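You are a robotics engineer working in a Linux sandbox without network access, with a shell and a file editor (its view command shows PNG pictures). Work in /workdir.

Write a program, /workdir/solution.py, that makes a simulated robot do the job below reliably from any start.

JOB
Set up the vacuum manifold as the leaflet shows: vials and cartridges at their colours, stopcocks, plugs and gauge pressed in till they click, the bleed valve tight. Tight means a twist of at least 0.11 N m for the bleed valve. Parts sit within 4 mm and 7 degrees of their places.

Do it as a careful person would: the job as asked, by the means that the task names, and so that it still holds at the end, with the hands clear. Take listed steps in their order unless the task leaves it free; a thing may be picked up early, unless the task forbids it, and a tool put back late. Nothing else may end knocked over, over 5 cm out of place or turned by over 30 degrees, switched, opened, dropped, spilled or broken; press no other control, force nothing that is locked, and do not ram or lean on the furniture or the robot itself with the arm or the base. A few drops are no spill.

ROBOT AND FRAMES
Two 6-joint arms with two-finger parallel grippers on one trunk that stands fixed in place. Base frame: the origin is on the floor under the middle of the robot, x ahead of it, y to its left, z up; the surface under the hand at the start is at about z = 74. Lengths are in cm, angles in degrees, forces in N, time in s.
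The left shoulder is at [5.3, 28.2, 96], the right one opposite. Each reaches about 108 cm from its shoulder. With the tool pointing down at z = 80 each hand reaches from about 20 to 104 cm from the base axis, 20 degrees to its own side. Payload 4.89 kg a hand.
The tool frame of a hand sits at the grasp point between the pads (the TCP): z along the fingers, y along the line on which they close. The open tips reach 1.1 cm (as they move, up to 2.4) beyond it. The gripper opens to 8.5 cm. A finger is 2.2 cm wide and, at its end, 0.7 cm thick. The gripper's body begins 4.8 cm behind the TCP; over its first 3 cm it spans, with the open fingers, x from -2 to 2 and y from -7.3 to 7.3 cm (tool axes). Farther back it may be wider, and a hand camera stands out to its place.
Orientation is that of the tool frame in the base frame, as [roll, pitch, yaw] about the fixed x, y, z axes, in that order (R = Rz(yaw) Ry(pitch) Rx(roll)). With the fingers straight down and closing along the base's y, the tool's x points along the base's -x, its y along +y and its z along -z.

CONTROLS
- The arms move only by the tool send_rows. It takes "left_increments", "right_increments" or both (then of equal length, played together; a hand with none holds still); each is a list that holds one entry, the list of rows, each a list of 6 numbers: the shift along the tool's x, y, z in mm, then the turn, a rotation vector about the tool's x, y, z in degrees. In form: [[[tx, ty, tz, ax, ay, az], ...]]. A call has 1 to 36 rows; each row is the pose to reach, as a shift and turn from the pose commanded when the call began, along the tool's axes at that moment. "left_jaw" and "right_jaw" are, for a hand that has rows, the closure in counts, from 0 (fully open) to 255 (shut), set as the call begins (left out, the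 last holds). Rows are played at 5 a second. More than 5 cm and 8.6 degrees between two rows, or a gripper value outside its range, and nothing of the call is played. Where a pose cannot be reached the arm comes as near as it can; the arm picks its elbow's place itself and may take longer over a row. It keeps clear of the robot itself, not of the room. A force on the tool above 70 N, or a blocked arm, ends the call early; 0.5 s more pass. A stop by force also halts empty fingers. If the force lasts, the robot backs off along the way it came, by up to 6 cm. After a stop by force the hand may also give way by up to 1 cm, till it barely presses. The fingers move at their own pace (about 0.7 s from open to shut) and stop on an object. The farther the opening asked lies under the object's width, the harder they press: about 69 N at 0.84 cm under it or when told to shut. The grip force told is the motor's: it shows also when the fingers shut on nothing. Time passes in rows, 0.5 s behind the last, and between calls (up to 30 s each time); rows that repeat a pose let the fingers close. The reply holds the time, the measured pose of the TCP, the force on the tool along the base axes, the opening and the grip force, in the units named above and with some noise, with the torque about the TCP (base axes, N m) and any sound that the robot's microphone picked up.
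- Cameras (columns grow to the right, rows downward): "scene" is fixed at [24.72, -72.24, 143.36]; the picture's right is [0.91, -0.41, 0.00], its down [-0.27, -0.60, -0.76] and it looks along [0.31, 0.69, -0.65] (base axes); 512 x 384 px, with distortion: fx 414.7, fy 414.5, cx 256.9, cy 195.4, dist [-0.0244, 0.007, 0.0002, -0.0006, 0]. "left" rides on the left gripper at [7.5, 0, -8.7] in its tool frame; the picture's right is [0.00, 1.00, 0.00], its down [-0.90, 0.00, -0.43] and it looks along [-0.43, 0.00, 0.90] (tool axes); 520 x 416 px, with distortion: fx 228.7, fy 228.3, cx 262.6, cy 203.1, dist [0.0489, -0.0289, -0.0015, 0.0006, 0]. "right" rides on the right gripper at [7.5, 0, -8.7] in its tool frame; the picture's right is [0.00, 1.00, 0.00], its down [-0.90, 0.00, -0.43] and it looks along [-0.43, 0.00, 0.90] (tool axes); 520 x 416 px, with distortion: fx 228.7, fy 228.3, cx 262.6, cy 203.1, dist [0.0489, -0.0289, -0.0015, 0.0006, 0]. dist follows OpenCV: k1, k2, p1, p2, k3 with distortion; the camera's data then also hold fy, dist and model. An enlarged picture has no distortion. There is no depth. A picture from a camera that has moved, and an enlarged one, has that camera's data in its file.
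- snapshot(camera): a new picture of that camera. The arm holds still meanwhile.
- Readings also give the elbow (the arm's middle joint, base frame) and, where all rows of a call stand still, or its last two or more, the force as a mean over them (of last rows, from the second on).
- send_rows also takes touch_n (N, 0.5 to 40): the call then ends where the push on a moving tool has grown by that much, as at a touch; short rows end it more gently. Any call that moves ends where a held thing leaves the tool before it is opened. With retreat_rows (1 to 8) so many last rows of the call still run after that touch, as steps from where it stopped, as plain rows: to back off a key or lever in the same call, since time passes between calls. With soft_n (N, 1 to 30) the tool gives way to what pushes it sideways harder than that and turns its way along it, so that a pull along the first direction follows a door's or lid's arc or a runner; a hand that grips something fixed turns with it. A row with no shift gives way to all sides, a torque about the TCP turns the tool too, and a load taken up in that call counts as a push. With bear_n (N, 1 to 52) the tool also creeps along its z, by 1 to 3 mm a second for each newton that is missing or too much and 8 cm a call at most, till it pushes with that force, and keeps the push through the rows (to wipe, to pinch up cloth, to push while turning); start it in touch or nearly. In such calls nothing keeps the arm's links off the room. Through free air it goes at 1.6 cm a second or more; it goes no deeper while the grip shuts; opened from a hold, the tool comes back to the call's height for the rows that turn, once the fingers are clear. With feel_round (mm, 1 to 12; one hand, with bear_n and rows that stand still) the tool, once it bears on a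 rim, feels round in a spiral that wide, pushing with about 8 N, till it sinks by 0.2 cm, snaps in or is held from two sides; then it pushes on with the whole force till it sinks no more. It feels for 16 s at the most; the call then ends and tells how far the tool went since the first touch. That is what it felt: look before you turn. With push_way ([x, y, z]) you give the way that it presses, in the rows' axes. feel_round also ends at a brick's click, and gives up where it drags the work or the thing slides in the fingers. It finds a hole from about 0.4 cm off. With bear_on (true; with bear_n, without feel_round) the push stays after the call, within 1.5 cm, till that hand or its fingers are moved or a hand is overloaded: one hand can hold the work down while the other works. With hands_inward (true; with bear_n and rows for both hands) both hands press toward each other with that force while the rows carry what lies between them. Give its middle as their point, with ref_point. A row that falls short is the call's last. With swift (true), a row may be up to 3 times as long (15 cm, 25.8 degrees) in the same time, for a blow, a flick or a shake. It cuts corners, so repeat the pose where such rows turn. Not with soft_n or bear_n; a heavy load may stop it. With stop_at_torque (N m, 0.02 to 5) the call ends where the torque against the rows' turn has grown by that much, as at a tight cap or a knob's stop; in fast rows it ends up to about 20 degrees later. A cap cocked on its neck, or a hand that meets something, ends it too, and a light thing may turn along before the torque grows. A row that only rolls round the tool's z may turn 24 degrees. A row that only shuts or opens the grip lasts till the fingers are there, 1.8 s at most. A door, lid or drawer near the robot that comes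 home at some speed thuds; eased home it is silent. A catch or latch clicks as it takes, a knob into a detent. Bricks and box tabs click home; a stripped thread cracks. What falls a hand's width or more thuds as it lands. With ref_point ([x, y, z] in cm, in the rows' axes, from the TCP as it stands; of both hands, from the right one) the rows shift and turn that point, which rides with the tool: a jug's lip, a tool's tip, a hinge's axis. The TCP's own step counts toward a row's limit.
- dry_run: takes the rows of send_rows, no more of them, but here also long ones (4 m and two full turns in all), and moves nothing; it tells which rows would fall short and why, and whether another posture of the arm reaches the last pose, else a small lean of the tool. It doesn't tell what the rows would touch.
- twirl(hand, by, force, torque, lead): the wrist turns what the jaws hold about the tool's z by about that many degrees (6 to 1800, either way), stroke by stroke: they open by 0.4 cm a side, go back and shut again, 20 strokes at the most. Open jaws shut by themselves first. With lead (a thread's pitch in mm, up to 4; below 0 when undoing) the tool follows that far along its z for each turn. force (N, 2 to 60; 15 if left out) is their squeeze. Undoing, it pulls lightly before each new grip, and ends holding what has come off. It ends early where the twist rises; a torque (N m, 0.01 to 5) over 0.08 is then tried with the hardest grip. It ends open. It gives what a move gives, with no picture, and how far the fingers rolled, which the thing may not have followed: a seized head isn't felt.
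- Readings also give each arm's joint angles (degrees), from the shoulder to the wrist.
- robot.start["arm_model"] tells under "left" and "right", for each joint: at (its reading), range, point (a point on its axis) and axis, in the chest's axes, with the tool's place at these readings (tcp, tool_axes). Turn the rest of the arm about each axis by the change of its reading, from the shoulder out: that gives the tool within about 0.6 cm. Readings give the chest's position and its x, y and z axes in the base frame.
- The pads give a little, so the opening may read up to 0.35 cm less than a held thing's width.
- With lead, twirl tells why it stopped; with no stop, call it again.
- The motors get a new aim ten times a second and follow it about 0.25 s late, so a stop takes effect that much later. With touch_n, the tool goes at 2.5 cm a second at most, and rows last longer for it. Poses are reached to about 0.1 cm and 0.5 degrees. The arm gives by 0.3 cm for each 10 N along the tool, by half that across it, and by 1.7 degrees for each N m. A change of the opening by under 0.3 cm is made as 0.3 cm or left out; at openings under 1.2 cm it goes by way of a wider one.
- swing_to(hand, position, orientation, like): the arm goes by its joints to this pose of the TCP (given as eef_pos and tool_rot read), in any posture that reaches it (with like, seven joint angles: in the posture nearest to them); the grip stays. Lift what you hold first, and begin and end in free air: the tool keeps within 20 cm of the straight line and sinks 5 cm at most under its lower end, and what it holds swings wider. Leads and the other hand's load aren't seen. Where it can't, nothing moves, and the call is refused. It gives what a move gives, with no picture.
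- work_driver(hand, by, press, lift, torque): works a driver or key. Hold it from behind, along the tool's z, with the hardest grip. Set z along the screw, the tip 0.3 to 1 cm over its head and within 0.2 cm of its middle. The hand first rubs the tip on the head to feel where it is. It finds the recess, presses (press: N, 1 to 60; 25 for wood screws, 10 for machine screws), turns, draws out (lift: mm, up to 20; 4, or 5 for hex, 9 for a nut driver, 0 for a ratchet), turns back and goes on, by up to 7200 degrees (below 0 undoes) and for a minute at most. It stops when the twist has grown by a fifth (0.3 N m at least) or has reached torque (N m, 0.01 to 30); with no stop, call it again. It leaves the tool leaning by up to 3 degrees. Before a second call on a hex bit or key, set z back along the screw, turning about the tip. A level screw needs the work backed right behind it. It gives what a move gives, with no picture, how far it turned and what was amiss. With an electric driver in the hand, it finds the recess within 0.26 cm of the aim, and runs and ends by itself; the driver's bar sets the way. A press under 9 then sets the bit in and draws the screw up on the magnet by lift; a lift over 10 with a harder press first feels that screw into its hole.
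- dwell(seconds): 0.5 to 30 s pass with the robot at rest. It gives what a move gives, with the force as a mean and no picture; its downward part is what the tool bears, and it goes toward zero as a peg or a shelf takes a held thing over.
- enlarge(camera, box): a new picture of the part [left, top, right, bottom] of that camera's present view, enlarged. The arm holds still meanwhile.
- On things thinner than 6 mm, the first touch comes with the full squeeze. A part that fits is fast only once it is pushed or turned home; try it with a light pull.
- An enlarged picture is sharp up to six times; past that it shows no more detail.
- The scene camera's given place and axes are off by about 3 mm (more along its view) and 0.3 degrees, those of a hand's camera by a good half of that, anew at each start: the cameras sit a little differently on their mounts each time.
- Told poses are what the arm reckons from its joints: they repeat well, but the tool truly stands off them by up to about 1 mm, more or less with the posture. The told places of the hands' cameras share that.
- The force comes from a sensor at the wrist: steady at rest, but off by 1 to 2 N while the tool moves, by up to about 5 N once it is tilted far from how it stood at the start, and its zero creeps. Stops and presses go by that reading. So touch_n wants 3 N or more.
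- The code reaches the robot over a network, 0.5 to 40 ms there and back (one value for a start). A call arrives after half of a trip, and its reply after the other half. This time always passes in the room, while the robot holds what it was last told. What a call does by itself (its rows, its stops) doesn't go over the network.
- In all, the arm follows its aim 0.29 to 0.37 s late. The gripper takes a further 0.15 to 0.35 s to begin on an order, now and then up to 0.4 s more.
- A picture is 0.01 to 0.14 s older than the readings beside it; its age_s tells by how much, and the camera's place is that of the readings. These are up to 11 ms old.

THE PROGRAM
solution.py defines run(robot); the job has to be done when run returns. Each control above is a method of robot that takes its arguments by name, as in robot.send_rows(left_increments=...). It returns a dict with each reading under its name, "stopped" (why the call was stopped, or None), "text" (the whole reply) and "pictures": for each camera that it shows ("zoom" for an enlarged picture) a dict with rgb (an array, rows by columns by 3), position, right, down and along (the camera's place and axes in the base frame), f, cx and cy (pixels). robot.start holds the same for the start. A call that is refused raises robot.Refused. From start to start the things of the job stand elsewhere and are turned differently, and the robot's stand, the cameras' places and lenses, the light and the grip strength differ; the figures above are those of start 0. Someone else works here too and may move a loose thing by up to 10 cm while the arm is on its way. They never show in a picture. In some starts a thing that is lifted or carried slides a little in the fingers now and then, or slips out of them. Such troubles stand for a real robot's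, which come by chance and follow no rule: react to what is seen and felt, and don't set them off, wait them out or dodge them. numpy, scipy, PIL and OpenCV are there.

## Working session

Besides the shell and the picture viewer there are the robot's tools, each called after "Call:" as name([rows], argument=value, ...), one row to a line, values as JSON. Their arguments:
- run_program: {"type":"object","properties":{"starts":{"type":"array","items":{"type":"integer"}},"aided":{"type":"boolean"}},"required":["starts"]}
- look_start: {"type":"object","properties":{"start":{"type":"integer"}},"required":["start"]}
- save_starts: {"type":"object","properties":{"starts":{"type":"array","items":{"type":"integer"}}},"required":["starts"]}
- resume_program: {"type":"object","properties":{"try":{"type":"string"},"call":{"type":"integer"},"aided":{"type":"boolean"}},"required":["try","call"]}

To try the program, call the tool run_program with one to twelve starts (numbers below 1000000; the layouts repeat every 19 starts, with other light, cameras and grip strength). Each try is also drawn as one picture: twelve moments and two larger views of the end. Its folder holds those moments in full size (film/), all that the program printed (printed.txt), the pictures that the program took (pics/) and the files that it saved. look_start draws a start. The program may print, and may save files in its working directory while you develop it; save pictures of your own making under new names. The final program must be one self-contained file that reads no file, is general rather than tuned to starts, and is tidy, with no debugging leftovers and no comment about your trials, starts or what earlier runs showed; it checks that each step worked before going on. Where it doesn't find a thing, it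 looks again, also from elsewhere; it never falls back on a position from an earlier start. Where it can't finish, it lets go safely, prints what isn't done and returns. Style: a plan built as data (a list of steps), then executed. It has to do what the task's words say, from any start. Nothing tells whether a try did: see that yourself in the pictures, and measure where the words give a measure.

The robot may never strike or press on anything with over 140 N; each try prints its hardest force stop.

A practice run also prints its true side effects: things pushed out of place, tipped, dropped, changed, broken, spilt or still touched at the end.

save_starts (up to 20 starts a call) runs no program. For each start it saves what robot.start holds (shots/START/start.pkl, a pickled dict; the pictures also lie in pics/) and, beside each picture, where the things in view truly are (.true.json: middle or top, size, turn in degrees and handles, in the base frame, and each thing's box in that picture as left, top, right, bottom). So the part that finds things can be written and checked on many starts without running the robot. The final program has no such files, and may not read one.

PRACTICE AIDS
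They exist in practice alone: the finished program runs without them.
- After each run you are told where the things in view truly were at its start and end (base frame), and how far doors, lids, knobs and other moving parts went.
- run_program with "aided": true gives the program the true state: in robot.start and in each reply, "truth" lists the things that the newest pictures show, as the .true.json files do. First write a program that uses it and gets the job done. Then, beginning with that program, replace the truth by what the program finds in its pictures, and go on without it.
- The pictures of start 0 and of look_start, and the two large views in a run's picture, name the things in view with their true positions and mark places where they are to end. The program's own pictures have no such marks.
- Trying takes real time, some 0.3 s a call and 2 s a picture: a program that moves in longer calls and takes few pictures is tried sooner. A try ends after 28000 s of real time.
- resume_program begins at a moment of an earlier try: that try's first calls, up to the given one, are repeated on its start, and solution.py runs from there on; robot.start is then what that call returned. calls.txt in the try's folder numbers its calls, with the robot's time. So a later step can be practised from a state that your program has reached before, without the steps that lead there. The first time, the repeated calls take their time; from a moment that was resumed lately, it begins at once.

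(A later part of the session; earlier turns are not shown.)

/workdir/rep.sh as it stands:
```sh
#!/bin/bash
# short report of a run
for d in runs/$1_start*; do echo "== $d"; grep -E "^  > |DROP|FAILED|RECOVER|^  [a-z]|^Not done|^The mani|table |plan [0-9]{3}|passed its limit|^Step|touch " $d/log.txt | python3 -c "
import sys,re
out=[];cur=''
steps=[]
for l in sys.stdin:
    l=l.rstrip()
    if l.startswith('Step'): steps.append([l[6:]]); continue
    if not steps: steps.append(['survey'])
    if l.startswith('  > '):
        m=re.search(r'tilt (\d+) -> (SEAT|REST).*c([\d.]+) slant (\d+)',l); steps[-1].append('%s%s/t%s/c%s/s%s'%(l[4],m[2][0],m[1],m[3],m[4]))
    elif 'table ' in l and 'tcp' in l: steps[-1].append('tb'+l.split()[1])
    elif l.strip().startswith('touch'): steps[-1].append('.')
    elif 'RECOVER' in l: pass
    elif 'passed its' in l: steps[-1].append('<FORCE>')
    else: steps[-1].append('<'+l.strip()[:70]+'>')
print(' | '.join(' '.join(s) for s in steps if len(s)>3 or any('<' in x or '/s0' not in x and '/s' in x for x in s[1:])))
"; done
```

```bash
cd /workdir; ./rep.sh 025 | cut -c1-1800; echo; sed -n '/^Step: carrier/,$p' runs/025_start111/log.txt | cut -c1-220 | head -70
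```

```text
== runs/025_start100
red vial lS/t0/c0.5/s0 . . | right plug rR/t90/c1.4/s90 tb-0.41 . rS/t89/c0.9/s90 tb-0.20 . | left plug rR/t89/c1.5/s64 <the plug slipped out of the fingers> rR/t90/c1.5/s90 tb-0.33 . rS/t89/c1.1/s54 . | stopcock at blue rR/t90/c1.3/s90 tb-0.38 . rS/t90/c0.9/s54 tb-0.15 . | stopcock at green rR/t93/c1.8/s110 tb-0.30 . rS/t90/c1.5/s54 . | stopcock at yellow rR/t91/c1.2/s91 . rS/t90/c0.9/s54 . <row 1 steps farther than a row can; nothing moved> | stopcock at red rR/t79/c1.7/s79 tb-0.10 <the stopcock slipped out of the fingers> rR/t91/c2.0/s91 . lS/t91/c1.1/s42 tb-0.22 . | red cartridge lS/t0/c0.1/s0 . <The manifold is set up.>
== runs/025_start106
bleed valve rS/t0/c0.1/s0 <the valve slipped out of the fingers> rR/t87/c1.5/s87 . rS/t88/c0.9/s54 . | green vial lS/t0/c0.8/s0 <the green vial slipped out of the fingers> lR/t90/c1.3/s90 <the fingers met something on their way to the green vial> lR/t90/c1.3/s90 <the fingers met something on their way to the green vial> lR/t90/c1.3/s90 <the fingers met something on their way to the green vial> lR/t90/c1.3/s90 <the fingers met something on their way to the green vial> lR/t90/c1.4/s90 <the fingers met something on their way to the green vial> <Not done: green vial, yellow vial, red vial, lid, right plug, left plu>
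== runs/025_start107
gauge rS/t0/c0.1/s0 <the fingers missed the gauge> rR/t180/c2.9/s130 tb-0.16 . rS/t92/c0.5/s54 . | left plug rS/t90/c0.6/s42 tb-0.25 . | stopcock at blue rS/t90/c0.8/s54 tb-0.17 . | stopcock at green rS/t90/c1.5/s42 tb-0.15 . | stopcock at yellow rR/t91/c1.4/s91 tb-0.40 . rS/t90/c0.9/s42 tb-0.25 . | stopcock at red <plan 146s> rR/t90/c2.4/s90 tb-0.39 . rS/t90/c1.6/s42 tb-0.17 . | yellow cartridge lR/t88/c1.9/s94 . lS/t88/c0.4/s42 . | red cartridge lS/t0/c0.1/s0 . . . . . . . . . . . . . . . . <the red cartridge doesn't find its place> lS/t0/c0.1/s0 . <no blue cartridge is found> <no blue cartridge is found> <no blue cartridge is found> <no blue cartridge is found> <no blue cartridge is found> <no blue cartridge is found> <Not done: blue cartridge>
== runs/025_start108
bleed valve rS/t58/c0.8/s54 . | right plug rS/t89/c1.3/s90 tb-0.20 . | left plug rR/t89/c1.4/s89 tb-0.38 . rS/t89/c1.1/s54 tb-0.22 . | stopcock at green rR/t90/c1.0/s66 tb-0.27 . rS/t92/c1.5/s42 tb-0.29 . | stopcock at yellow rR/t90/c0.9/s110 tb-0.19 . rS/t90/c1.3/s54 tb-0.24 . | stopcock at red rR/t103/c2.8/s103 . rS/t90/c2.7/s42 <the fingers missed the stopcock> rS/t90/c2.6/s54 . | red cartridge lS/t0/c0.1/s0 . <The manifold is set up.>
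== runs/025_start109
gauge rS/t88/c0.4/s54 . | left plug rS/t90/c1.2/s54 tb-0.24 . | stopcock at blue rS/t90/c0.9/s42 tb-0.20 . | stopcock at green rR/t91/c1.2/s91 tb-0.42 . rS/t90/c1.5/s54 tb-0.28 . | stopcock at yellow rR/t90/c1.4/s90 tb-0.21 . rS/t92/c1.1/s42 tb-0.16 . | stopcock at red rR/t91/c1.2/s90 tb-0.27 . rS/t89/c2.2/s42 tb-0.22 . | yellow cartridge lS/t88/c0.6/s66 . | red cartridge lS/t88/c0.5/s42 . <The manifold is set up.>
== runs/025_start110
right plug rS/t88/c0.8/s90 tb-0.25 . | left plug rR/t90/c1.4/s66 tb-0.23 . rS/t88/c1.6/s66 tb-0.19 . | stopcock at green rR/t91/c1.8/s104 tb-0.29 . rS/t91/c1.4/s54 tb-0.24 . | stopcock at yellow rR/t90/c1.0/s110 tb-0.30 . rS/t90/c1.3/s42 tb-0.19 <the stopcock slipped out of the fingers> rR/t90/c1.4/s130 tb-0.20 . rS/t90/c0.5/s54 tb-0.18 . | stopcock at red rR/t90/c2.3/s90 tb-0.38 . rS/t91/c1.1/s54 tb-0.17 . | red cartridge lS/t0/c0.1/s0 . <The manifold is set up.>
== runs/025_start111
carrier lS/t0/c0.1/s0 <the fingers missed the carrier> lS/t0/c0.1/s0 <the fingers missed the carrier> lS/t0/c0.1/s0 <the fingers missed the carrier> lS/t0/c0.1/s0 <the fingers missed the carrier> lS/t0/c0.1/s0 <the fingers missed the carrier> lS/t0/c0.2/s0 <the fingers missed the carrier> <Not done: carrier, blue vial, green vial, yellow vial, red vial, lid, >
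== runs/025_start112
lid lS/t0/c0.1/s0 <the fingers missed the lid> lS/t0/c0.0/s0 . | left plug rR/t90/c1.2/s110 tb-0.25 . rS/t90/c0.5/s42 tb-0.21 . | stopcock at green rS/t89/c1.4/s42 tb-0.14 . | stopcock at yellow rR/t90/c1.1/s54 tb-0.13 . rS/t90/c0.9/s42 tb-0.17 . | stopcock at red rR/t90/c1.1/s54 tb-0.28 . rS/t90/c1.6/s42 tb-0.19 . | red cartridge lS/t0/c0.1/s0 . <The manifold is set up.>

Step: carrier
  > left carrier [38.65 28.76 78.37] tilt 0 -> SEAT c0.1 slant 0 handtilt 0>0 ex1
 [9] last carrier m0.36 tip shift [-0.15  0.12 -0.05] turn [ 0.   0.1 -0.1] 
    grip tcp [38.84 28.89 83.15] L [-0.7  0.2  0.4] gap 0.00/43
  the fingers missed the carrier
!! RECOVER 1
  > left carrier [38.85 29.06 78.42] tilt 0 -> SEAT c0.1 slant 0 handtilt 0>0 ex1
 [10] last carrier m0.35 tip shift [ 0.02 -0.03  0.01] turn [-0.1  0.1  0. ] 
    grip tcp [38.82 29.04 83.13] L [-0.4 -0.6 -0.4] gap 0.00/48
  the fingers missed the carrier
!! RECOVER 2
  > left carrier [38.85 29.09 78.38] tilt 0 -> SEAT c0.1 slant 0 handtilt 0>1 ex1
 [11] last carrier m0.38 tip shift [ 0.   -0.01 -0.  ] turn [0. 0. 0.] 
    grip tcp [38.86 29.05 83.09] L [-0.7  0.1  0.4] gap 0.00/49
  the fingers missed the carrier
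!! RECOVER 3
  > left carrier [38.86 29.12 78.41] tilt 0 -> SEAT c0.1 slant 0 handtilt 0>0 ex1
 [12] last carrier m0.37 tip shift [ 0.02 -0.01  0.  ] turn [0. 0. 0.] 
    grip tcp [38.86 29.12 83.11] L [-0.7  0.5  0.6] gap 0.00/48
  the fingers missed the carrier
!! RECOVER 4
  > left carrier [38.87 29.15 78.36] tilt 0 -> SEAT c0.1 slant 0 handtilt 0>1 ex1
 [13] last carrier m0.38 tip shift [-0.02 -0.09 -0.03] turn [ 0.   0.1 -0. ] 
    grip tcp [38.86 29.05 83.15] L [ 0.  -0.3  0.4] gap 0.00/49
  the fingers missed the carrier
!! RECOVER 5
  > left carrier [38.86 29.12 78.34] tilt 0 -> SEAT c0.2 slant 0 handtilt 0>1 ex1
 [14] last carrier m0.35 tip shift [-0.01  0.04 -0.02] turn [-0.   0.2  0. ] 
    grip tcp [38.89 29.19 83.19] L [-0.4 -0.4  0. ] gap 0.00/48
  the fingers missed the carrier
!! RECOVER 6
Not done: carrier, blue vial, green vial, yellow vial, red vial, lid, right plug, left plug, stopcock at blue, stopcock at green, stopcock at yellow, stopcock at red, blue cartridge, green cartridge, yellow cartridge, re
```

```bash
cd /workdir && sed -n '/^Step: green vial/,$p' runs/025_start106/log.txt | cut -c1-220 | head -90
```

```text
Step: green vial
  > left green vial [56.63 22.73 78.26] tilt 0 -> SEAT c0.8 slant 0 handtilt 0>0 ex1
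 [22] last green vial m0.61 tip shift [ 0.01 -0.03 -0.01] turn [ 0.   0.1 -0. ] err [ 0.03 -0.    0.07] tilt 0/0
    grip tcp [56.66 22.72 82.98] L [-0.2 -0.2  0.2] gap 1.79/29
   t674 l [62.94 11.34 99.58] F [-0.4 -0.6  0.5] gap 1.32/0N | heard: thud / stopped in row 14 (left hand): the held thing left the tool; the commanded pose is now the measured one
  the green vial slipped out of the fingers
!! RECOVER 2
  > left green vial [45.5  12.06 75.  ] tilt 90 -> REST [47.62 18.38 74.87] c1.3 slant 90 handtilt 0>0 ex1
 [23] last green vial m0.92 tip shift [ 0.09 -0.    0.04] turn [-0. -0. -0.] 
   t734 l [45.51 12.11 76.81] F [ 0.1 -0.3  0.5] gap 8.51/0N | stopped in row 10 (left hand): TOUCH
  the fingers met something on their way to the green vial
!! RECOVER 3
  > left green vial [45.51 12.16 74.92] tilt 90 -> REST [47.62 18.38 74.87] c1.3 slant 90 handtilt 0>0 ex1
 [24] last green vial m0.93 tip shift [ 0.05 -0.01  0.02] turn [-0.1 -0.   0. ] 
   t757 l [45.47 12.71 76.8 ] F [-0.6 -0.7  3.1] gap 8.51/1N | stopped in row 11 (left hand): TOUCH
  the fingers met something on their way to the green vial
!! RECOVER 4
  > left green vial [45.51 12.17 74.9 ] tilt 90 -> REST [47.62 18.38 74.87] c1.3 slant 90 handtilt 0>0 ex1
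 [25] last green vial m0.89 tip shift [ 0.01  0.01 -0.  ] turn [-0.1 -0.   0. ] 
   t780 l [45.49 12.67 76.77] F [-0.6 -0.2  2.1] gap 8.57/0N | stopped in row 10 (left hand): TOUCH
  the fingers met something on their way to the green vial
!! RECOVER 5
  > left green vial [45.51 12.16 74.96] tilt 90 -> REST [47.62 18.38 74.87] c1.3 slant 90 handtilt 0>0 ex1
 [26] last green vial m0.90 tip shift [ 0.07 -0.02  0.03] turn [-0.1 -0.   0.1] 
   t805 l [45.44 13.22 76.73] F [-0.4  0.2  2.1] gap 8.57/1N | stopped in row 12 (left hand): TOUCH
  the fingers met something on their way to the green vial
!! RECOVER 6
  > left green vial [45.53 12.14 74.96] tilt 90 -> REST [47.62 18.38 74.87] c1.4 slant 90 handtilt 0>0 ex1
 [27] last green vial m0.91 tip shift [ 0.07 -0.03  0.03] turn [-0.1 -0.  -0. ] 
   t828 l [45.46 13.73 76.62] F [-0.4  0.   1.4] gap 8.57/0N | stopped in row 12 (left hand): TOUCH
  the fingers met something on their way to the green vial
!! RECOVER 7
Not done: green vial, yellow vial, red vial, lid, right plug, left plug, stopcock at blue, stopcock at green, stopcock at yellow, stopcock at red, blue cartridge, green cartridge, yellow cartridge, red cartridge
```

```bash
cd /workdir && sed -n '/^Step: blue cartridge/,$p' runs/025_start107/log.txt | cut -c1-200 | head -150; grep -n -B12 -A3 "row 1 steps" runs/025_start100/log.txt | cut -c1-200
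```

```text
Step: blue cartridge
  > left blue cartridge [86.68 11.28 77.66] tilt 0 -> SEAT c0.1 slant 0 handtilt 0>0 ex1
 [70] last blue cartridge m0.90 tip shift [-0.02  0.01 -0.02] turn [-0.   0.   0.1] err [-0.    0.08 -0.01] tilt 0/0
    grip tcp [86.7  11.27 82.24] L [0.  0.5 0.8] gap 2.00/34
 [71] hold blue cartridge m0.62 tip shift [ 0.14 -0.04  0.06] turn [ 0.   0.7 -0. ] err [ 0.02  0.1  -0.05] tilt 1/1
 [72] aim lid m0.82 tip shift [-0.02  0.02  0.03] turn [-0.  0.  0.] err [0.07 0.06 0.03] tilt 0/0
   t1543 l [70.41 -8.95 95.49] F [0.5 0.  1.4] gap 2.00/34N | stopped in row 23 (left hand): TOUCH
    touch -0.04 tip [70.31 -8.92 87.22] L [-0.8 -0.2  0.5] gap 2.00/34
    press 2 tip [70.33 -8.92 87.22] L [-1.6  0.4  7.5] gap 2.00/33
    relax tip [70.29 -8.95 87.22] L [-0.2  0.5  2.6] gap 2.00/33
 [73] confirm blue cartridge m0.67 tip shift [-0.    0.02  0.06] turn [-0.4 -0.4 -0.1] err [ 0.06  0.03 -0.02] tilt 0/0
     off [ 0.    0.02 -0.06] tilt 0.5 yaw 0.1
Step: green cartridge
  > left green cartridge [86.24 39.87 77.65] tilt 0 -> SEAT c0.1 slant 0 handtilt 0>0 ex1
 [74] last green cartridge m0.83 tip shift [-0.01  0.02 -0.02] turn [-0.   0.   0.1] err [ 0.04  0.09 -0.03] tilt 0/0
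    grip tcp [86.24 39.88 82.15] L [-0.3  0.2  0.4] gap 2.00/34
 [75] hold green cartridge m0.65 tip shift [ 0.02  0.01 -0.03] turn [-0.1 -0.1 -0. ] err [-0.02  0.05  0.05] tilt 0/0
 [76] aim lid m0.83 tip shift [ 0.02 -0.   -0.03] turn [-0. -0.  0.] err [0.06 0.07 0.03] tilt 0/0
   t1596 l [70.31 -5.82 95.42] F [0.8 1.2 1.6] gap 2.00/34N | stopped in row 22 (left hand): TOUCH
    touch 0.03 tip [70.23 -5.81 87.31] L [-0.3  1.   0.8] gap 2.00/34
    press 1 tip [70.22 -5.75 87.33] L [0.  0.1 6. ] gap 2.00/34
    relax tip [70.22 -5.76 87.33] L [-0.1 -0.1  2.5] gap 2.00/34
 [77] confirm green cartridge m0.62 tip shift [0.02 0.01 0.  ] turn [-0.1 -0.1  0.2] err [0.06 0.06 0.  ] tilt 0/0
     off [-0.02  0.01 -0.  ] tilt 0.1 yaw 0.2
Step: yellow cartridge
  > left yellow cartridge [69.3  17.17 74.9 ] tilt 88 -> REST [59.58 12.42 75.01] c1.9 slant 94 handtilt 25>24 ex1
 [78] last yellow cartridge m0.91 tip shift [-0.03 -0.   -0.02] turn [ 0. -0. -0.] err [0.01 0.11 0.01] tilt 88/88
    grip tcp [68.86 16.9  76.54] L [1.7 0.2 0.3] gap 6.52/28
 [79] hold yellow cartridge m0.84 tip shift [-0.    0.01 -0.  ] turn [ 0.  -0.1  0.1] err [ 0.03  0.13 -0.  ] tilt 90/91
   t1641 l [56.38 15.3  76.69] F [1.1 0.1 1.4] gap 6.52/28N | stopped in row 15 (left hand): TOUCH
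    touch 0.09 tip [59.55 12.41 75.1 ] L [-0.3 -0.2  0.3] gap 6.52/28
    press 2 tip [59.61 12.42 75.01] L [-0.8  0.2  6.9] gap 6.52/28
    relax tip [59.62 12.42 75.04] L [-0.5  0.2  0.2] gap 6.52/28
  > left yellow cartridge [57.12 15.12 74.89] tilt 88 -> SEAT c0.4 slant 42 handtilt 46>42 ex1
 [80] last yellow cartridge m0.62 tip shift [-0.01  0.02 -0.02] turn [-0.  -0.   0.1] err [0.04 0.05 0.01] tilt 88/88
    grip tcp [55.19 17.06 76.77] L [ 3.1 -0.6  0.3] gap 1.60/44
 [81] slid? yellow cartridge m0.49 tip shift [-0.25  0.    0.25] turn [ 0.3 -0.5 -0.4] err [ 0.02  0.07 -0.22] tilt 0/0
 [82] hold yellow cartridge m0.57 tip shift [-0.   -0.01 -0.07] turn [-0.  -0.2 -0. ] err [0.02 0.07 0.13] tilt 0/0
 [83] aim lid m0.79 tip shift [ 0.   -0.02  0.02] turn [-0.  0.  0.] err [0.05 0.03 0.04] tilt 0/0
   t1685 l [71.55  1.81 94.43] F [2.3 0.  0.3] gap 1.60/45N | stopped in row 16 (left hand): TOUCH
    touch 0.76 tip [70.27  0.6  88.04] L [-0.1  0.3 -0.6] gap 1.60/45
    press 5 tip [70.27  0.61 87.33] L [0.4 0.9 7.4] gap 1.60/44
    relax tip [70.28  0.64 87.32] L [ 0.  -0.3  0.4] gap 1.60/44
 [84] confirm yellow cartridge m0.69 tip shift [ 0.01 -0.03  0.01] turn [-0.2 -0.2  0.3] err [-0.03  0.01  0.03] tilt 0/0
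     off [-0.01 -0.03 -0.01] tilt 0.3 yaw 0.3
Step: red cartridge
  > left red cartridge [90.45 27.46 77.66] tilt 0 -> SEAT c0.1 slant 0 handtilt 0>1 ex1
 [85] last red cartridge m0.87 tip shift [-0.01  0.03 -0.02] turn [-0.1 -0.   0.1] err [-0.04  0.08 -0.02] tilt 0/0
    grip tcp [90.44 27.48 82.09] L [-1.6  0.4  0.1] gap 1.96/33
 [86] slid? red cartridge m0.59 tip shift [0.51 0.03 0.74] turn [-0.1  2.3  1.2] err [-0.07  0.19  0.35] tilt 2/3
 [87] hold red cartridge m0.19 tip shift [-0.06 -0.01  0.04] turn [ 0.  -0.5  0. ] err [ 0.01 -0.17  1.09] tilt 1/3
 [88] aim lid m0.75 tip shift [ 0.09 -0.    0.01] turn [ 0.  -0.   0.1] err [0.03 0.11 0.06] tilt 1/0
   t1740 l [70.4   3.92 97.55] F [0.8 0.4 1.3] gap 2.00/35N | stopped in row 7 (left hand): TOUCH
    touch 2.17 tip [70.3   3.91 89.49] L [-0.1 -0.1  0.2] gap 2.00/35
    press 1 tip [70.3   3.92 89.49] L [-0.3  0.2  5.8] gap 2.00/35
    relax tip [70.31  3.91 89.49] L [0.2 0.  2.5] gap 2.00/35
   t1748 l [70.61  3.94 97.51] F [1.2 0.2 1.7] gap 2.00/35N | stopped in row 7 (left hand): TOUCH
    touch 2.13 tip [70.51  3.94 89.45] L [ 0.3 -0.3  0.6] gap 2.00/35
    press 2 tip [70.53  3.94 89.44] L [-0.3 -0.4  7.7] gap 2.00/35
    relax tip [70.53  3.91 89.44] L [ 0.4 -0.5  2.8] gap 2.00/35
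   t1758 l [70.48  4.08 97.51] F [1.6 0.  1.4] gap 2.00/35N | stopped in row 6 (left hand): TOUCH
    touch 2.13 tip [70.42  4.02 89.45] L [ 0.7 -0.5  0.3] gap 2.00/35
    press 1 tip [70.42  4.01 89.45] L [-0.5 -0.5  6.3] gap 2.00/35
    relax tip [70.42  4.01 89.45] L [ 0.4 -0.6  2.8] gap 2.00/34
   t1766 l [70.16  4.13 97.51] F [1.5 0.  2. ] gap 2.00/35N | stopped in row 7 (left hand): TOUCH
    touch 2.13 tip [70.06  4.13 89.45] L [ 0.6 -0.5  0.9] gap 2.00/35
    press 2 tip [70.07  4.12 89.45] L [-0.3  0.   7.9] gap 2.00/35
    relax tip [70.07  4.1  89.45] L [ 0.5 -0.1  2.9] gap 2.00/35
   t1778 l [70.1   3.88 97.5 ] F [1.1 0.  1.5] gap 2.00/35N | stopped in row 8 (left hand): TOUCH
    touch 2.12 tip [70.    3.87 89.44] L [ 0.2 -0.5  0.4] gap 2.00/35
    press 1 tip [70.    3.87 89.44] L [-0.4 -0.4  5.9] gap 2.00/35
    relax tip [70.    3.85 89.44] L [ 0.2 -0.4  2.6] gap 2.00/35
   t1786 l [70.3   3.72 97.48] F [ 1.  -0.2  1.7] gap 2.00/35N | stopped in row 7 (left hand): TOUCH
    touch 2.10 tip [70.2   3.72 89.42] L [ 0.1 -0.7  0.6] gap 2.00/35
    press 2 tip [70.21  3.7  89.42] L [-0.5 -0.4  8.2] gap 2.00/35
    relax tip [70.08  3.66 89.42] L [ 1.  -0.6  0.2] gap 2.00/35
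   t1799 l [70.53  3.79 97.48] F [ 0.7 -0.2  1.6] gap 2.00/35N | stopped in row 8 (left hand): TOUCH
    touch 2.10 tip [70.43  3.79 89.42] L [-0.2 -0.7  0.5] gap 2.00/35
    press 1 tip [70.47  3.72 89.42] L [-0.3 -0.6  5.6] gap 2.00/35
    relax tip [70.46  3.7  89.42] L [ 0.2 -0.5  2.3] gap 2.00/35
   t1807 l [70.73  3.9  97.49] F [ 0.7 -0.1  1.4] gap 2.00/35N | stopped in row 6 (left hand): TOUCH
    touch 2.11 tip [70.64  3.91 89.43] L [-0.2 -0.6  0.3] gap 2.00/35
    press 1 tip [70.65  3.9  89.43] L [-0.7 -0.3  6. ] gap 2.00/35
    relax tip [70.66  3.89 89.43] L [ 0.  -0.8  2.8] gap 2.00/34
   t1816 l [70.7   4.22 96.56] F [ 1.2 -0.2  1.6] gap 2.00/35N | stopped in row 13 (left hand): TOUCH
    touch 1.18 tip [70.61  4.23 88.5 ] L [ 0.3 -0.7  0.5] gap 2.00/35
    press 2 tip [70.64  4.22 88.49] L [-0.2  0.   8. ] gap 2.00/34
    relax tip [70.66  4.21 88.49] L [ 0.1 -0.4  2.4] gap 2.00/36
   t1826 l [70.38  4.39 96.57] F [ 0.6 -0.1  1.3] gap 2.00/35N | stopped in row 7 (left hand): TOUCH
    touch 1.19 tip [70.23  4.35 88.51] L [-0.3 -0.6  0.2] gap 2.00/35
    press 1 tip [70.25  4.37 88.51] L [-0.6  0.1  5.7] gap 2.00/35
    relax tip [70.25  4.37 88.51] L [-0.2 -0.5  2.3] gap 2.00/35
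   t1834 l [70.13  4.29 96.57] F [ 1.7 -0.4  1.3] gap 2.00/35N | stopped in row 7 (left hand): TOUCH
    touch 1.19 tip [70.04  4.3  88.51] L [ 0.8 -0.9  0.2] gap 2.00/35
    press 1 tip [70.13  4.27 88.51] L [-1.5  0.3  6.5] gap 2.00/35
    relax tip [70.12  4.26 88.51] L [-0.4 -0.3  2.7] gap 2.00/35
   t1843 l [69.92  4.01 96.58] F [0.9 0.3 1.1] gap 2.00/35N | stopped in row 7 (left hand): TOUCH
    touch 1.20 tip [69.81  4.03 88.52] L [ 0.  -0.2  0. ] gap 2.00/35
    press 1 tip [69.8   4.02 88.52] L [-0.8 -0.4  5.4] gap 2.00/35
    relax tip [69.8   4.01 88.51] L [-0.3 -0.6  2.6] gap 2.00/35
   t1850 l [69.95  3.76 96.56] F [0.4 0.6 1.1] gap 2.00/34N | stopped in row 6 (left hand): TOUCH
    touch 1.18 tip [69.87  3.73 88.5 ] L [-0.5  0.1  0. ] gap 2.00/34
    press 1 tip [69.87  3.73 88.5 ] L [-1.1 -0.1  5.5] gap 2.00/35
    relax tip [69.87  3.73 88.5 ] L [-0.3 -0.2  2.4] gap 2.00/35
   t1858 l [70.13  3.5  96.54] F [0.2 0.3 1.6] gap 2.00/35N | stopped in row 7 (left hand): TOUCH
    touch 1.16 tip [70.01  3.51 88.48] L [-0.7 -0.2  0.5] gap 2.00/35
    press 1 tip [70.01  3.52 88.48] L [-0.8  0.1  5.8] gap 2.00/36
    relax tip [70.    3.52 88.48] L [-0.4  0.   2.4] gap 2.00/35
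   t1866 l [70.44  3.48 96.53] F [1.4 0.1 1. ] gap 2.00/36N | heard: thud, thud / stopped in row 7 (left hand): TOUCH
    touch 1.15 tip [70.34  3.46 88.47] L [ 0.5 -0.4 -0.1] gap 2.00/36
   t1868 l [70.44  3.47 96.52] F [0.7 0.3 6.6] gap 2.00/35N | heard: thud, thud
    press 1 tip [70.36  3.45 88.46] L [-0.2 -0.2  5.5] gap 2.00/35
    relax tip [70.36  3.45 88.46] L [ 0.3 -0.2  2.1] gap 2.00/35
   t1874 l [70.68  3.63 96.54] F [0.6 0.  1.5] gap 2.00/35N | stopped in row 6 (left hand): TOUCH
    touch 1.16 tip [70.6   3.61 88.48] L [-0.3 -0.5  0.4] gap 2.00/35
    press 1 tip [70.6   3.6  88.48] L [-0.5 -0.5  5.9] gap 2.00/34
    relax tip [70.61  3.6  88.48] L [ 0.2 -0.3  2.8] gap 2.00/35
  the red cartridge doesn't find its place
!! RECOVER 2
 [89] slid? red cartridge m0.79 tip shift [ 1.44 -0.04  0.96] turn [ 0.1 11.  -0.5] err [0.05 0.1  0.1 ] tilt 13/13
 [90] hold red cartridge m0.79 tip shift [ 1.61 -0.01  0.87] turn [ 0.  12.5 -0.3] err [0.05 0.1  0.1 ] tilt 13/13
   t1894 l [90.09 27.41 83.15] F [ 1.5 -0.4  1.3] gap 2.00/35N | stopped in row 26 (left hand): TOUCH
  > left red cartridge [90.5  27.38 77.67] tilt 0 -> SEAT c0.1 slant 0 handtilt 0>1 ex1
 [91] last red cartridge m0.87 tip shift [-0.    0.02 -0.01] turn [-0.1 -0.   0.1] err [ 0.01  0.09 -0.01] tilt 0/0
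    grip tcp [90.51 27.41 82.18] L [-0.4  0.2  0.7] gap 2.00/36
 [92] slid? red cartridge m0.51 tip shift [ 0.28 -0.   -0.89] turn [ 0.  -2.4  2. ] err [-0.04  0.45  0.96] tilt 3/1
 [93] hold red cartridge m0.56 tip shift [ 0.01 -0.06 -0.01] turn [ 0.1 -0.   0. ] err [0.07 0.03 0.08] tilt 1/1
 [94] aim lid m0.77 tip shift [ 0.02 -0.01 -0.01] turn [ 0. -0.  0.] err [0.05 0.09 0.02] tilt 0/0
   t1944 l [70.36  3.92 95.53] F [1.6 0.  1.9] gap 2.00/35N | stopped in row 21 (left hand): TOUCH
    touch 0.11 tip [70.32  3.98 87.4 ] L [ 0.6 -0.1  0.8] gap 2.00/35
    press 2 tip [70.33  3.97 87.39] L [-0.3  0.2  8.3] gap 2.00/36
    relax tip [70.33  3.98 87.39] L [ 0.5 -0.1  0.2] gap 2.00/35
 [95] confirm red cartridge m0.71 tip shift [-0.04 -0.02 -0.02] turn [-0.4  0.1 -0.1] err [ 0.07  0.02 -0.06] tilt 1/1
     off [ 0.04 -0.02  0.02] tilt 0.7 yaw 0.1
Check: blue cartridge
  no blue cartridge is found
!! RECOVER 3
  no blue cartridge is found
!! RECOVER 4
  no blue cartridge is found
!! RECOVER 5
  no blue cartridge is found
!! RECOVER 6
  no blue cartridge is found
!! RECOVER 7
  no blue cartridge is found
!! RECOVER 8
Not done: blue cartridge
263- [64] aim lid m0.79 tip shift [-0.01  0.08  0.04] turn [-0.1 -0.   0.1] err [-0.01 -0.05  0.11] tilt 0/0
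264-   t1369 r [59.99  7.77 88.58] F [ 0.  -0.5  0.3] gap 1.92/58N | stopped in row 25 (right hand): TOUCH
265-    touch 0.58 tip [60.26  5.7  84.23] L [ 0.1  0.3 -1.1] gap 1.92/58
266-   t1376 r [59.97  7.79 87.89] F [-2.   0.2 10.9] gap 1.92/58N | heard: snap
267-    press 6 tip [60.27  5.68 83.56] L [-1.9  1.   9.5] gap 1.92/58
268-    press 0 tip [60.27  5.68 83.56] L [-1.9  1.   9.5] gap 1.92/58
269-    relax tip [60.24  5.69 83.56] L [-0.8  0.   2.7] gap 1.92/58
270- [65] confirm stopcock m0.68 tip shift [0.08 0.01 0.09] turn [ 0.2 -0.1 -0.2] err [0.08 0.02 0.03] tilt 0/0 yaw -0/0
271-     off [-0.08  0.01 -0.09] tilt 0.0 yaw 0.2
272- [66] last stopcock m0.68 tip shift [-0.06 -0.   -0.02] turn [ 0.1 -0.  -0.2] err [0.05 0.07 0.05] tilt 0/0 yaw 0/0
273-    grip tcp [60.27  5.72 90.24] L [-0.7  0.2 -1.2] gap 1.28/58
274-   t1410 r [60.24  5.82 90.23] F [ 0.  -2.7  0.1] gap 1.28/57N | right hand out of reach, approached as far as the arm can: row 24 (row 24: joint 6 at its end (1 is at the shoulder); short by 0.1 
275:  row 1 steps farther than a row can; nothing moved
276-!! RECOVER 2
277- [67] last stopcock m0.51 tip shift [0.01 0.02 0.  ] turn [-0. -0.  0.] err [ 0.29 -0.3  -0.05] tilt 0/0 yaw -0/86
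278-    grip tcp [60.21  5.73 90.09] L [-0.8 -0.4 -0.1] gap 1.28/58
```

```bash
cd /workdir && cat src/b_vision.py; sed -n '/^SHAPES/,$p' src/a_shapes.py
```

```text
# ------------------------------------------------------------------ seeing

def ramp(values, low, high):
    return np.clip((values - low) / (high - low), 0, 1)


def sample(image, at):
    """Interpolates an image at an array of (column, row) places."""
    flat = np.asarray(at, np.float32).reshape(-1, at.shape[-2], 2)
    out = cv2.remap(image, flat, None, cv2.INTER_LINEAR, borderMode=cv2.BORDER_REPLICATE)
    return out.reshape(at.shape[:-1] + image.shape[2:])


class View:
    """An undistorted picture with its camera's pose and the things that block its sight."""

    def __init__(self, picture, camera, balance=(1, 1, 1), blocks=()):
        self.picture, self.camera, self.blocks = picture, camera, list(blocks)
        self.f, self.centre = picture["f"], np.array([picture["cx"], picture["cy"]])
        self.raw, self.balance = picture["rgb"], np.float32(balance)
        self.size = np.array(self.raw.shape[1::-1])
        self.image = cv2.GaussianBlur(self.raw * self.balance / np.float32(255), (0, 0), 0.7)
        self._maps = {}

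    def balanced(self, balance):
        return View(self.picture, self.camera, balance, self.blocks)

    @property
    def eye(self):
        return self.camera.p

    def project(self, points):
        local = self.camera.local(points)
        return local[..., :2] / np.maximum(local[..., 2:], 0.1) * self.f + self.centre

    def scale(self, point):
        """Pixels for each cm at that point."""
        return self.f / max(self.camera.local(point)[2], 1.0)

    def shows(self, at, border=3):
        return ((at > border) & (at < self.size - 1 - border)).all(-1)

    def map(self, paint):
        """How much each pixel has of a paint; for light, dark and any, a measure of brightness."""
        if paint not in self._maps:
            if paint in ("any", "light", "dark"):
                value = np.log(self.image.min(2) * 0.5 + self.image.mean(2) * 0.5 + 0.04) * 2.5
                self._maps[paint] = -value if paint == "dark" else value
            else:
                hue, saturation, bright = cv2.split(cv2.cvtColor(self.image, cv2.COLOR_RGB2HSV))
                value = ramp(saturation * bright / (bright + 0.04), 0.2, 0.45)
                if paint != "colour":
                    middle, width = HUES[paint]
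                    value = value * ramp(np.abs(wrap(hue - middle)), width * 1.4, width * 0.7)
                self._maps[paint] = value.astype(np.float32)
        return self._maps[paint]

    def outline(self, thing, others=()):
        """The thing's edges in sight: points, their pixels, outward normals there, paints and lengths."""
        rows = thing.shape.outline(thing.pose.local(self.eye))
        points = thing.pose(rows[:, :3])
        at = self.project(points)
        keep = self.shows(at)
        sight = self.eye - thing.middle
        for other in itertools.chain(self.blocks, others):
            off = other.middle - thing.middle
            aside = np.linalg.norm(off - sight * np.clip(off @ sight / (sight @ sight), 0, 1))
            if aside < other.shape.reach + thing.shape.reach and keep.any():
                keep[keep] = ~other.hides(points[keep], self.eye, 0.1 if other in self.blocks else -0.03)
        rows, points, at = rows[keep], points[keep], at[keep]
        tangent = (self.project(points + 0.01 * rows[:, 3:6] @ thing.pose.R.T) - at) * 100
        outward = self.project(points + 0.01 * rows[:, 6:9] @ thing.pose.R.T) - at
        normal = unit(tangent[:, ::-1] * [1, -1])
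        normal *= np.where((normal * outward).sum(1) < 0, -1, 1)[:, None]
        lengths = rows[:, 10] * np.linalg.norm(tangent, axis=1) / self.scale(thing.middle)
        return points, at, normal, rows[:, 9].astype(int), lengths

    def contrast(self, inside, outside, paints):
        """From 0 to 1, how much the pairs of places look like the two sides of an edge of these paints."""
        result = np.zeros(inside.shape[:-1], np.float32)
        for index in np.unique(paints):
            rows, paint = paints == index, PAINTS[index]
            step = sample(self.map(paint), inside[rows]) - sample(self.map(paint), outside[rows])
            if paint in ("any", "light", "dark"):
                step = np.abs(step) if paint == "any" else np.maximum(step, -0.25 * step)
                step = step ** 2 / (step ** 2 + (0.35 if paint == "dark" else 0.22) ** 2)
            result[rows] = np.clip(step, 0, 1)
        return result

    def find_edges(self, at, normal, paints, reach):
        """Along each normal, the offset in pixels of the likeliest edge within reach, and its strength."""
        offsets = np.arange(-int(reach) - 3, int(reach) + 4, dtype=float)
        line = at[:, None] + offsets[:, None] * normal[:, None]
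        beside = (normal[:, ::-1] * [1, -1])[:, None]
        profile = sum(sample(self.image, line + k * beside) for k in (-1.2, 0, 1.2)) / 3
        slope = np.linalg.norm(profile[:, 2:] - profile[:, :-2], axis=2)
        before, here, after = slope[:, :-2], slope[:, 1:-1], slope[:, 2:]
        strength = self.contrast(line[:, :-4] - 0.5 * normal[:, None], line[:, 4:] + 0.5 * normal[:, None], paints)
        strength *= (here >= before) & (here > after)
        best = np.argmax(strength * np.sqrt(here) * np.exp(-(offsets[2:-2] / (reach + 1)) ** 2), 1)
        pick = np.arange(len(at)), best
        curve = np.minimum(before[pick] - 2 * here[pick] + after[pick], -1e-6)
        return offsets[2:-2][best] + np.clip((before[pick] - after[pick]) / (2 * curve), -0.5, 0.5), strength[pick]


FREE = (1.0, 1.0, 1.0, 20, 20, 20)
UPRIGHT = (1.0, 1.0, 1.0, 0.3, 0.3, 20)
LEVEL = (1.0, 1.0, 0.15, 0.1, 0.1, 20)


def fit(thing, views, others=(), slack=FREE, reaches=(0.4, 0.25, 0.15, 0.1, 0.08), frame=np.eye(3), pivot=None):
    """The thing, moved so that its outline lies on the edges in the views.

    slack says how far its pivot, or else its middle, may move along the frame's axes, and how far it may turn about them.
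    """
    prior, pivot = thing.pose, thing.shape.middle if pivot is None else pivot
    axes = np.kron(np.eye(2), frame)
    stiffness = axes @ np.diag(1 / np.r_[slack[:3], np.radians(slack[3:])] ** 2) @ axes.T
    for reach in reaches:
        rows, offsets, weights, centre = [], [], [], thing.pose(pivot)
        for view in views:
            points, at, normal, paints, lengths = view.outline(thing, others)
            if len(points) < 4:
                continue
            pixels = max(reach * view.scale(thing.middle), 1.5)
            offset, strength = view.find_edges(at, normal, paints, pixels)
            local = view.camera.local(points)
            across = np.c_[normal, -(normal * local[:, :2]).sum(1) / local[:, 2]] @ view.camera.R.T
            rows.append(np.c_[across, np.cross(points - centre, across)])
            offsets.append(offset * local[:, 2] / view.f)
            weights.append(strength * lengths / (0.02 ** 2 + (0.6 * local[:, 2] / view.f) ** 2))
        if not rows:
            break
        rows, offsets, weights = np.vstack(rows), np.hstack(offsets), np.hstack(weights)
        away = np.r_[centre - prior(pivot), Rotation.from_matrix(thing.pose.R @ prior.R.T).as_rotvec()]
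        step = np.zeros(6)
        for width in (0.8, 0.5, 0.35):
            weighted = rows.T * (weights / (1 + ((offsets - rows @ step) / (reach * width)) ** 2) ** 2)
            step = np.linalg.solve(weighted @ rows + stiffness, weighted @ offsets - stiffness @ away)
        thing = thing.at(thing.pose.turned(Rotation.from_rotvec(step[3:]).as_matrix(), centre).moved(step[:3]))
    return rate(thing, views, others)


def rate(thing, views, others=()):
    """Sets the thing's match, the share of its outline that the views bear out, and its score, the weight of it."""
    found = seen = whole = 0.0
    for view in views:
        whole += view.outline(thing)[4].sum()
        points, at, normal, paints, lengths = view.outline(thing, others)
        if len(points) >= 4:
            near = max(0.05 * view.scale(thing.middle), 1.1)
            offset, strength = view.find_edges(at, normal, paints, near * 1.5)
            found += (lengths * strength * np.exp(-(offset / (1.4 * near)) ** 4)).sum()
            seen += lengths.sum()
    thing.match, thing.score, thing.seen = found / max(seen, 0.55 * whole, 1.0), found - 0.3 * seen, seen
    return thing


def slide(thing, views, shifts, others=(), gap=0.14):
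    """A rough score of the thing for each of these shifts."""
    scores = np.zeros(len(shifts))
    for view in views:
        points, at, normal, paints, lengths = view.outline(thing, others)
        if len(points) >= 4:
            moved = at[:, None] + (view.project(thing.middle + shifts) - view.project(thing.middle))
            across = normal[:, None] * gap * view.scale(thing.middle)
            scores += lengths @ (view.contrast(moved - across, moved + across, paints) - 0.3)
    return scores


def grid(*ranges):
    """All combinations of the values from -half to half, for each (half, step)."""
    return np.array(list(itertools.product(*[np.arange(-half, half + 1e-6, step) for half, step in ranges])))
SHAPES = {
    "leaflet": leaflet_shape(), "tank": tank_shape(), "lid": lid_shape(), "carrier": carrier_shape(),
    "vial rack": rack_shape(4, 4.4, 9.4, 3.6, 0.88), "cartridge rack": rack_shape(4, 4.4, 9.4, 1.78, 0.29),
    "stopcock rack": rack_shape(4, 4.4, 9.4, 2.97, 0.29), "plug rack": rack_shape(2, 4.4, 5.0, 1.98, 0.29),
    "gauge rack": rack_shape(2, 6.5, 7.1, 2.2, 0.44),
    "stopcock": stopcock_shape(), "plug": plug_shape(), "gauge": gauge_shape(), "valve": valve_shape(),
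    **{f"{c} cartridge": cartridge_shape(c) for c in COLOURS}, **{f"{c} vial": vial_shape(c) for c in COLOURS},
}


class Thing:
    """A shape at a pose. A small part's origin is its tip, and its z axis points to its head."""

    def __init__(self, name, pose, shape=None):
        self.name, self.pose, self.shape = name, pose, shape or SHAPES[name]
        self.kind = name.split()[-1]
        self.match = self.score = self.seen = 0.0
        self.looked_at_by, self.fast = None, False

    def at(self, pose):
        return Thing(self.name, pose, self.shape)

    @property
    def middle(self):
        return self.pose(self.shape.middle)

    @property
    def axis(self):
        return self.pose.R[:, 2]

    @property
    def bottom(self):
        return self.pose(self.shape.hull)[:, 2].min()

    def hides(self, points, eye, grow=0.0):
        return self.shape.hides(self.pose.local(points), self.pose.local(eye), grow)

    def distance(self, points):
        return self.shape.distance(self.pose.local(points))
```

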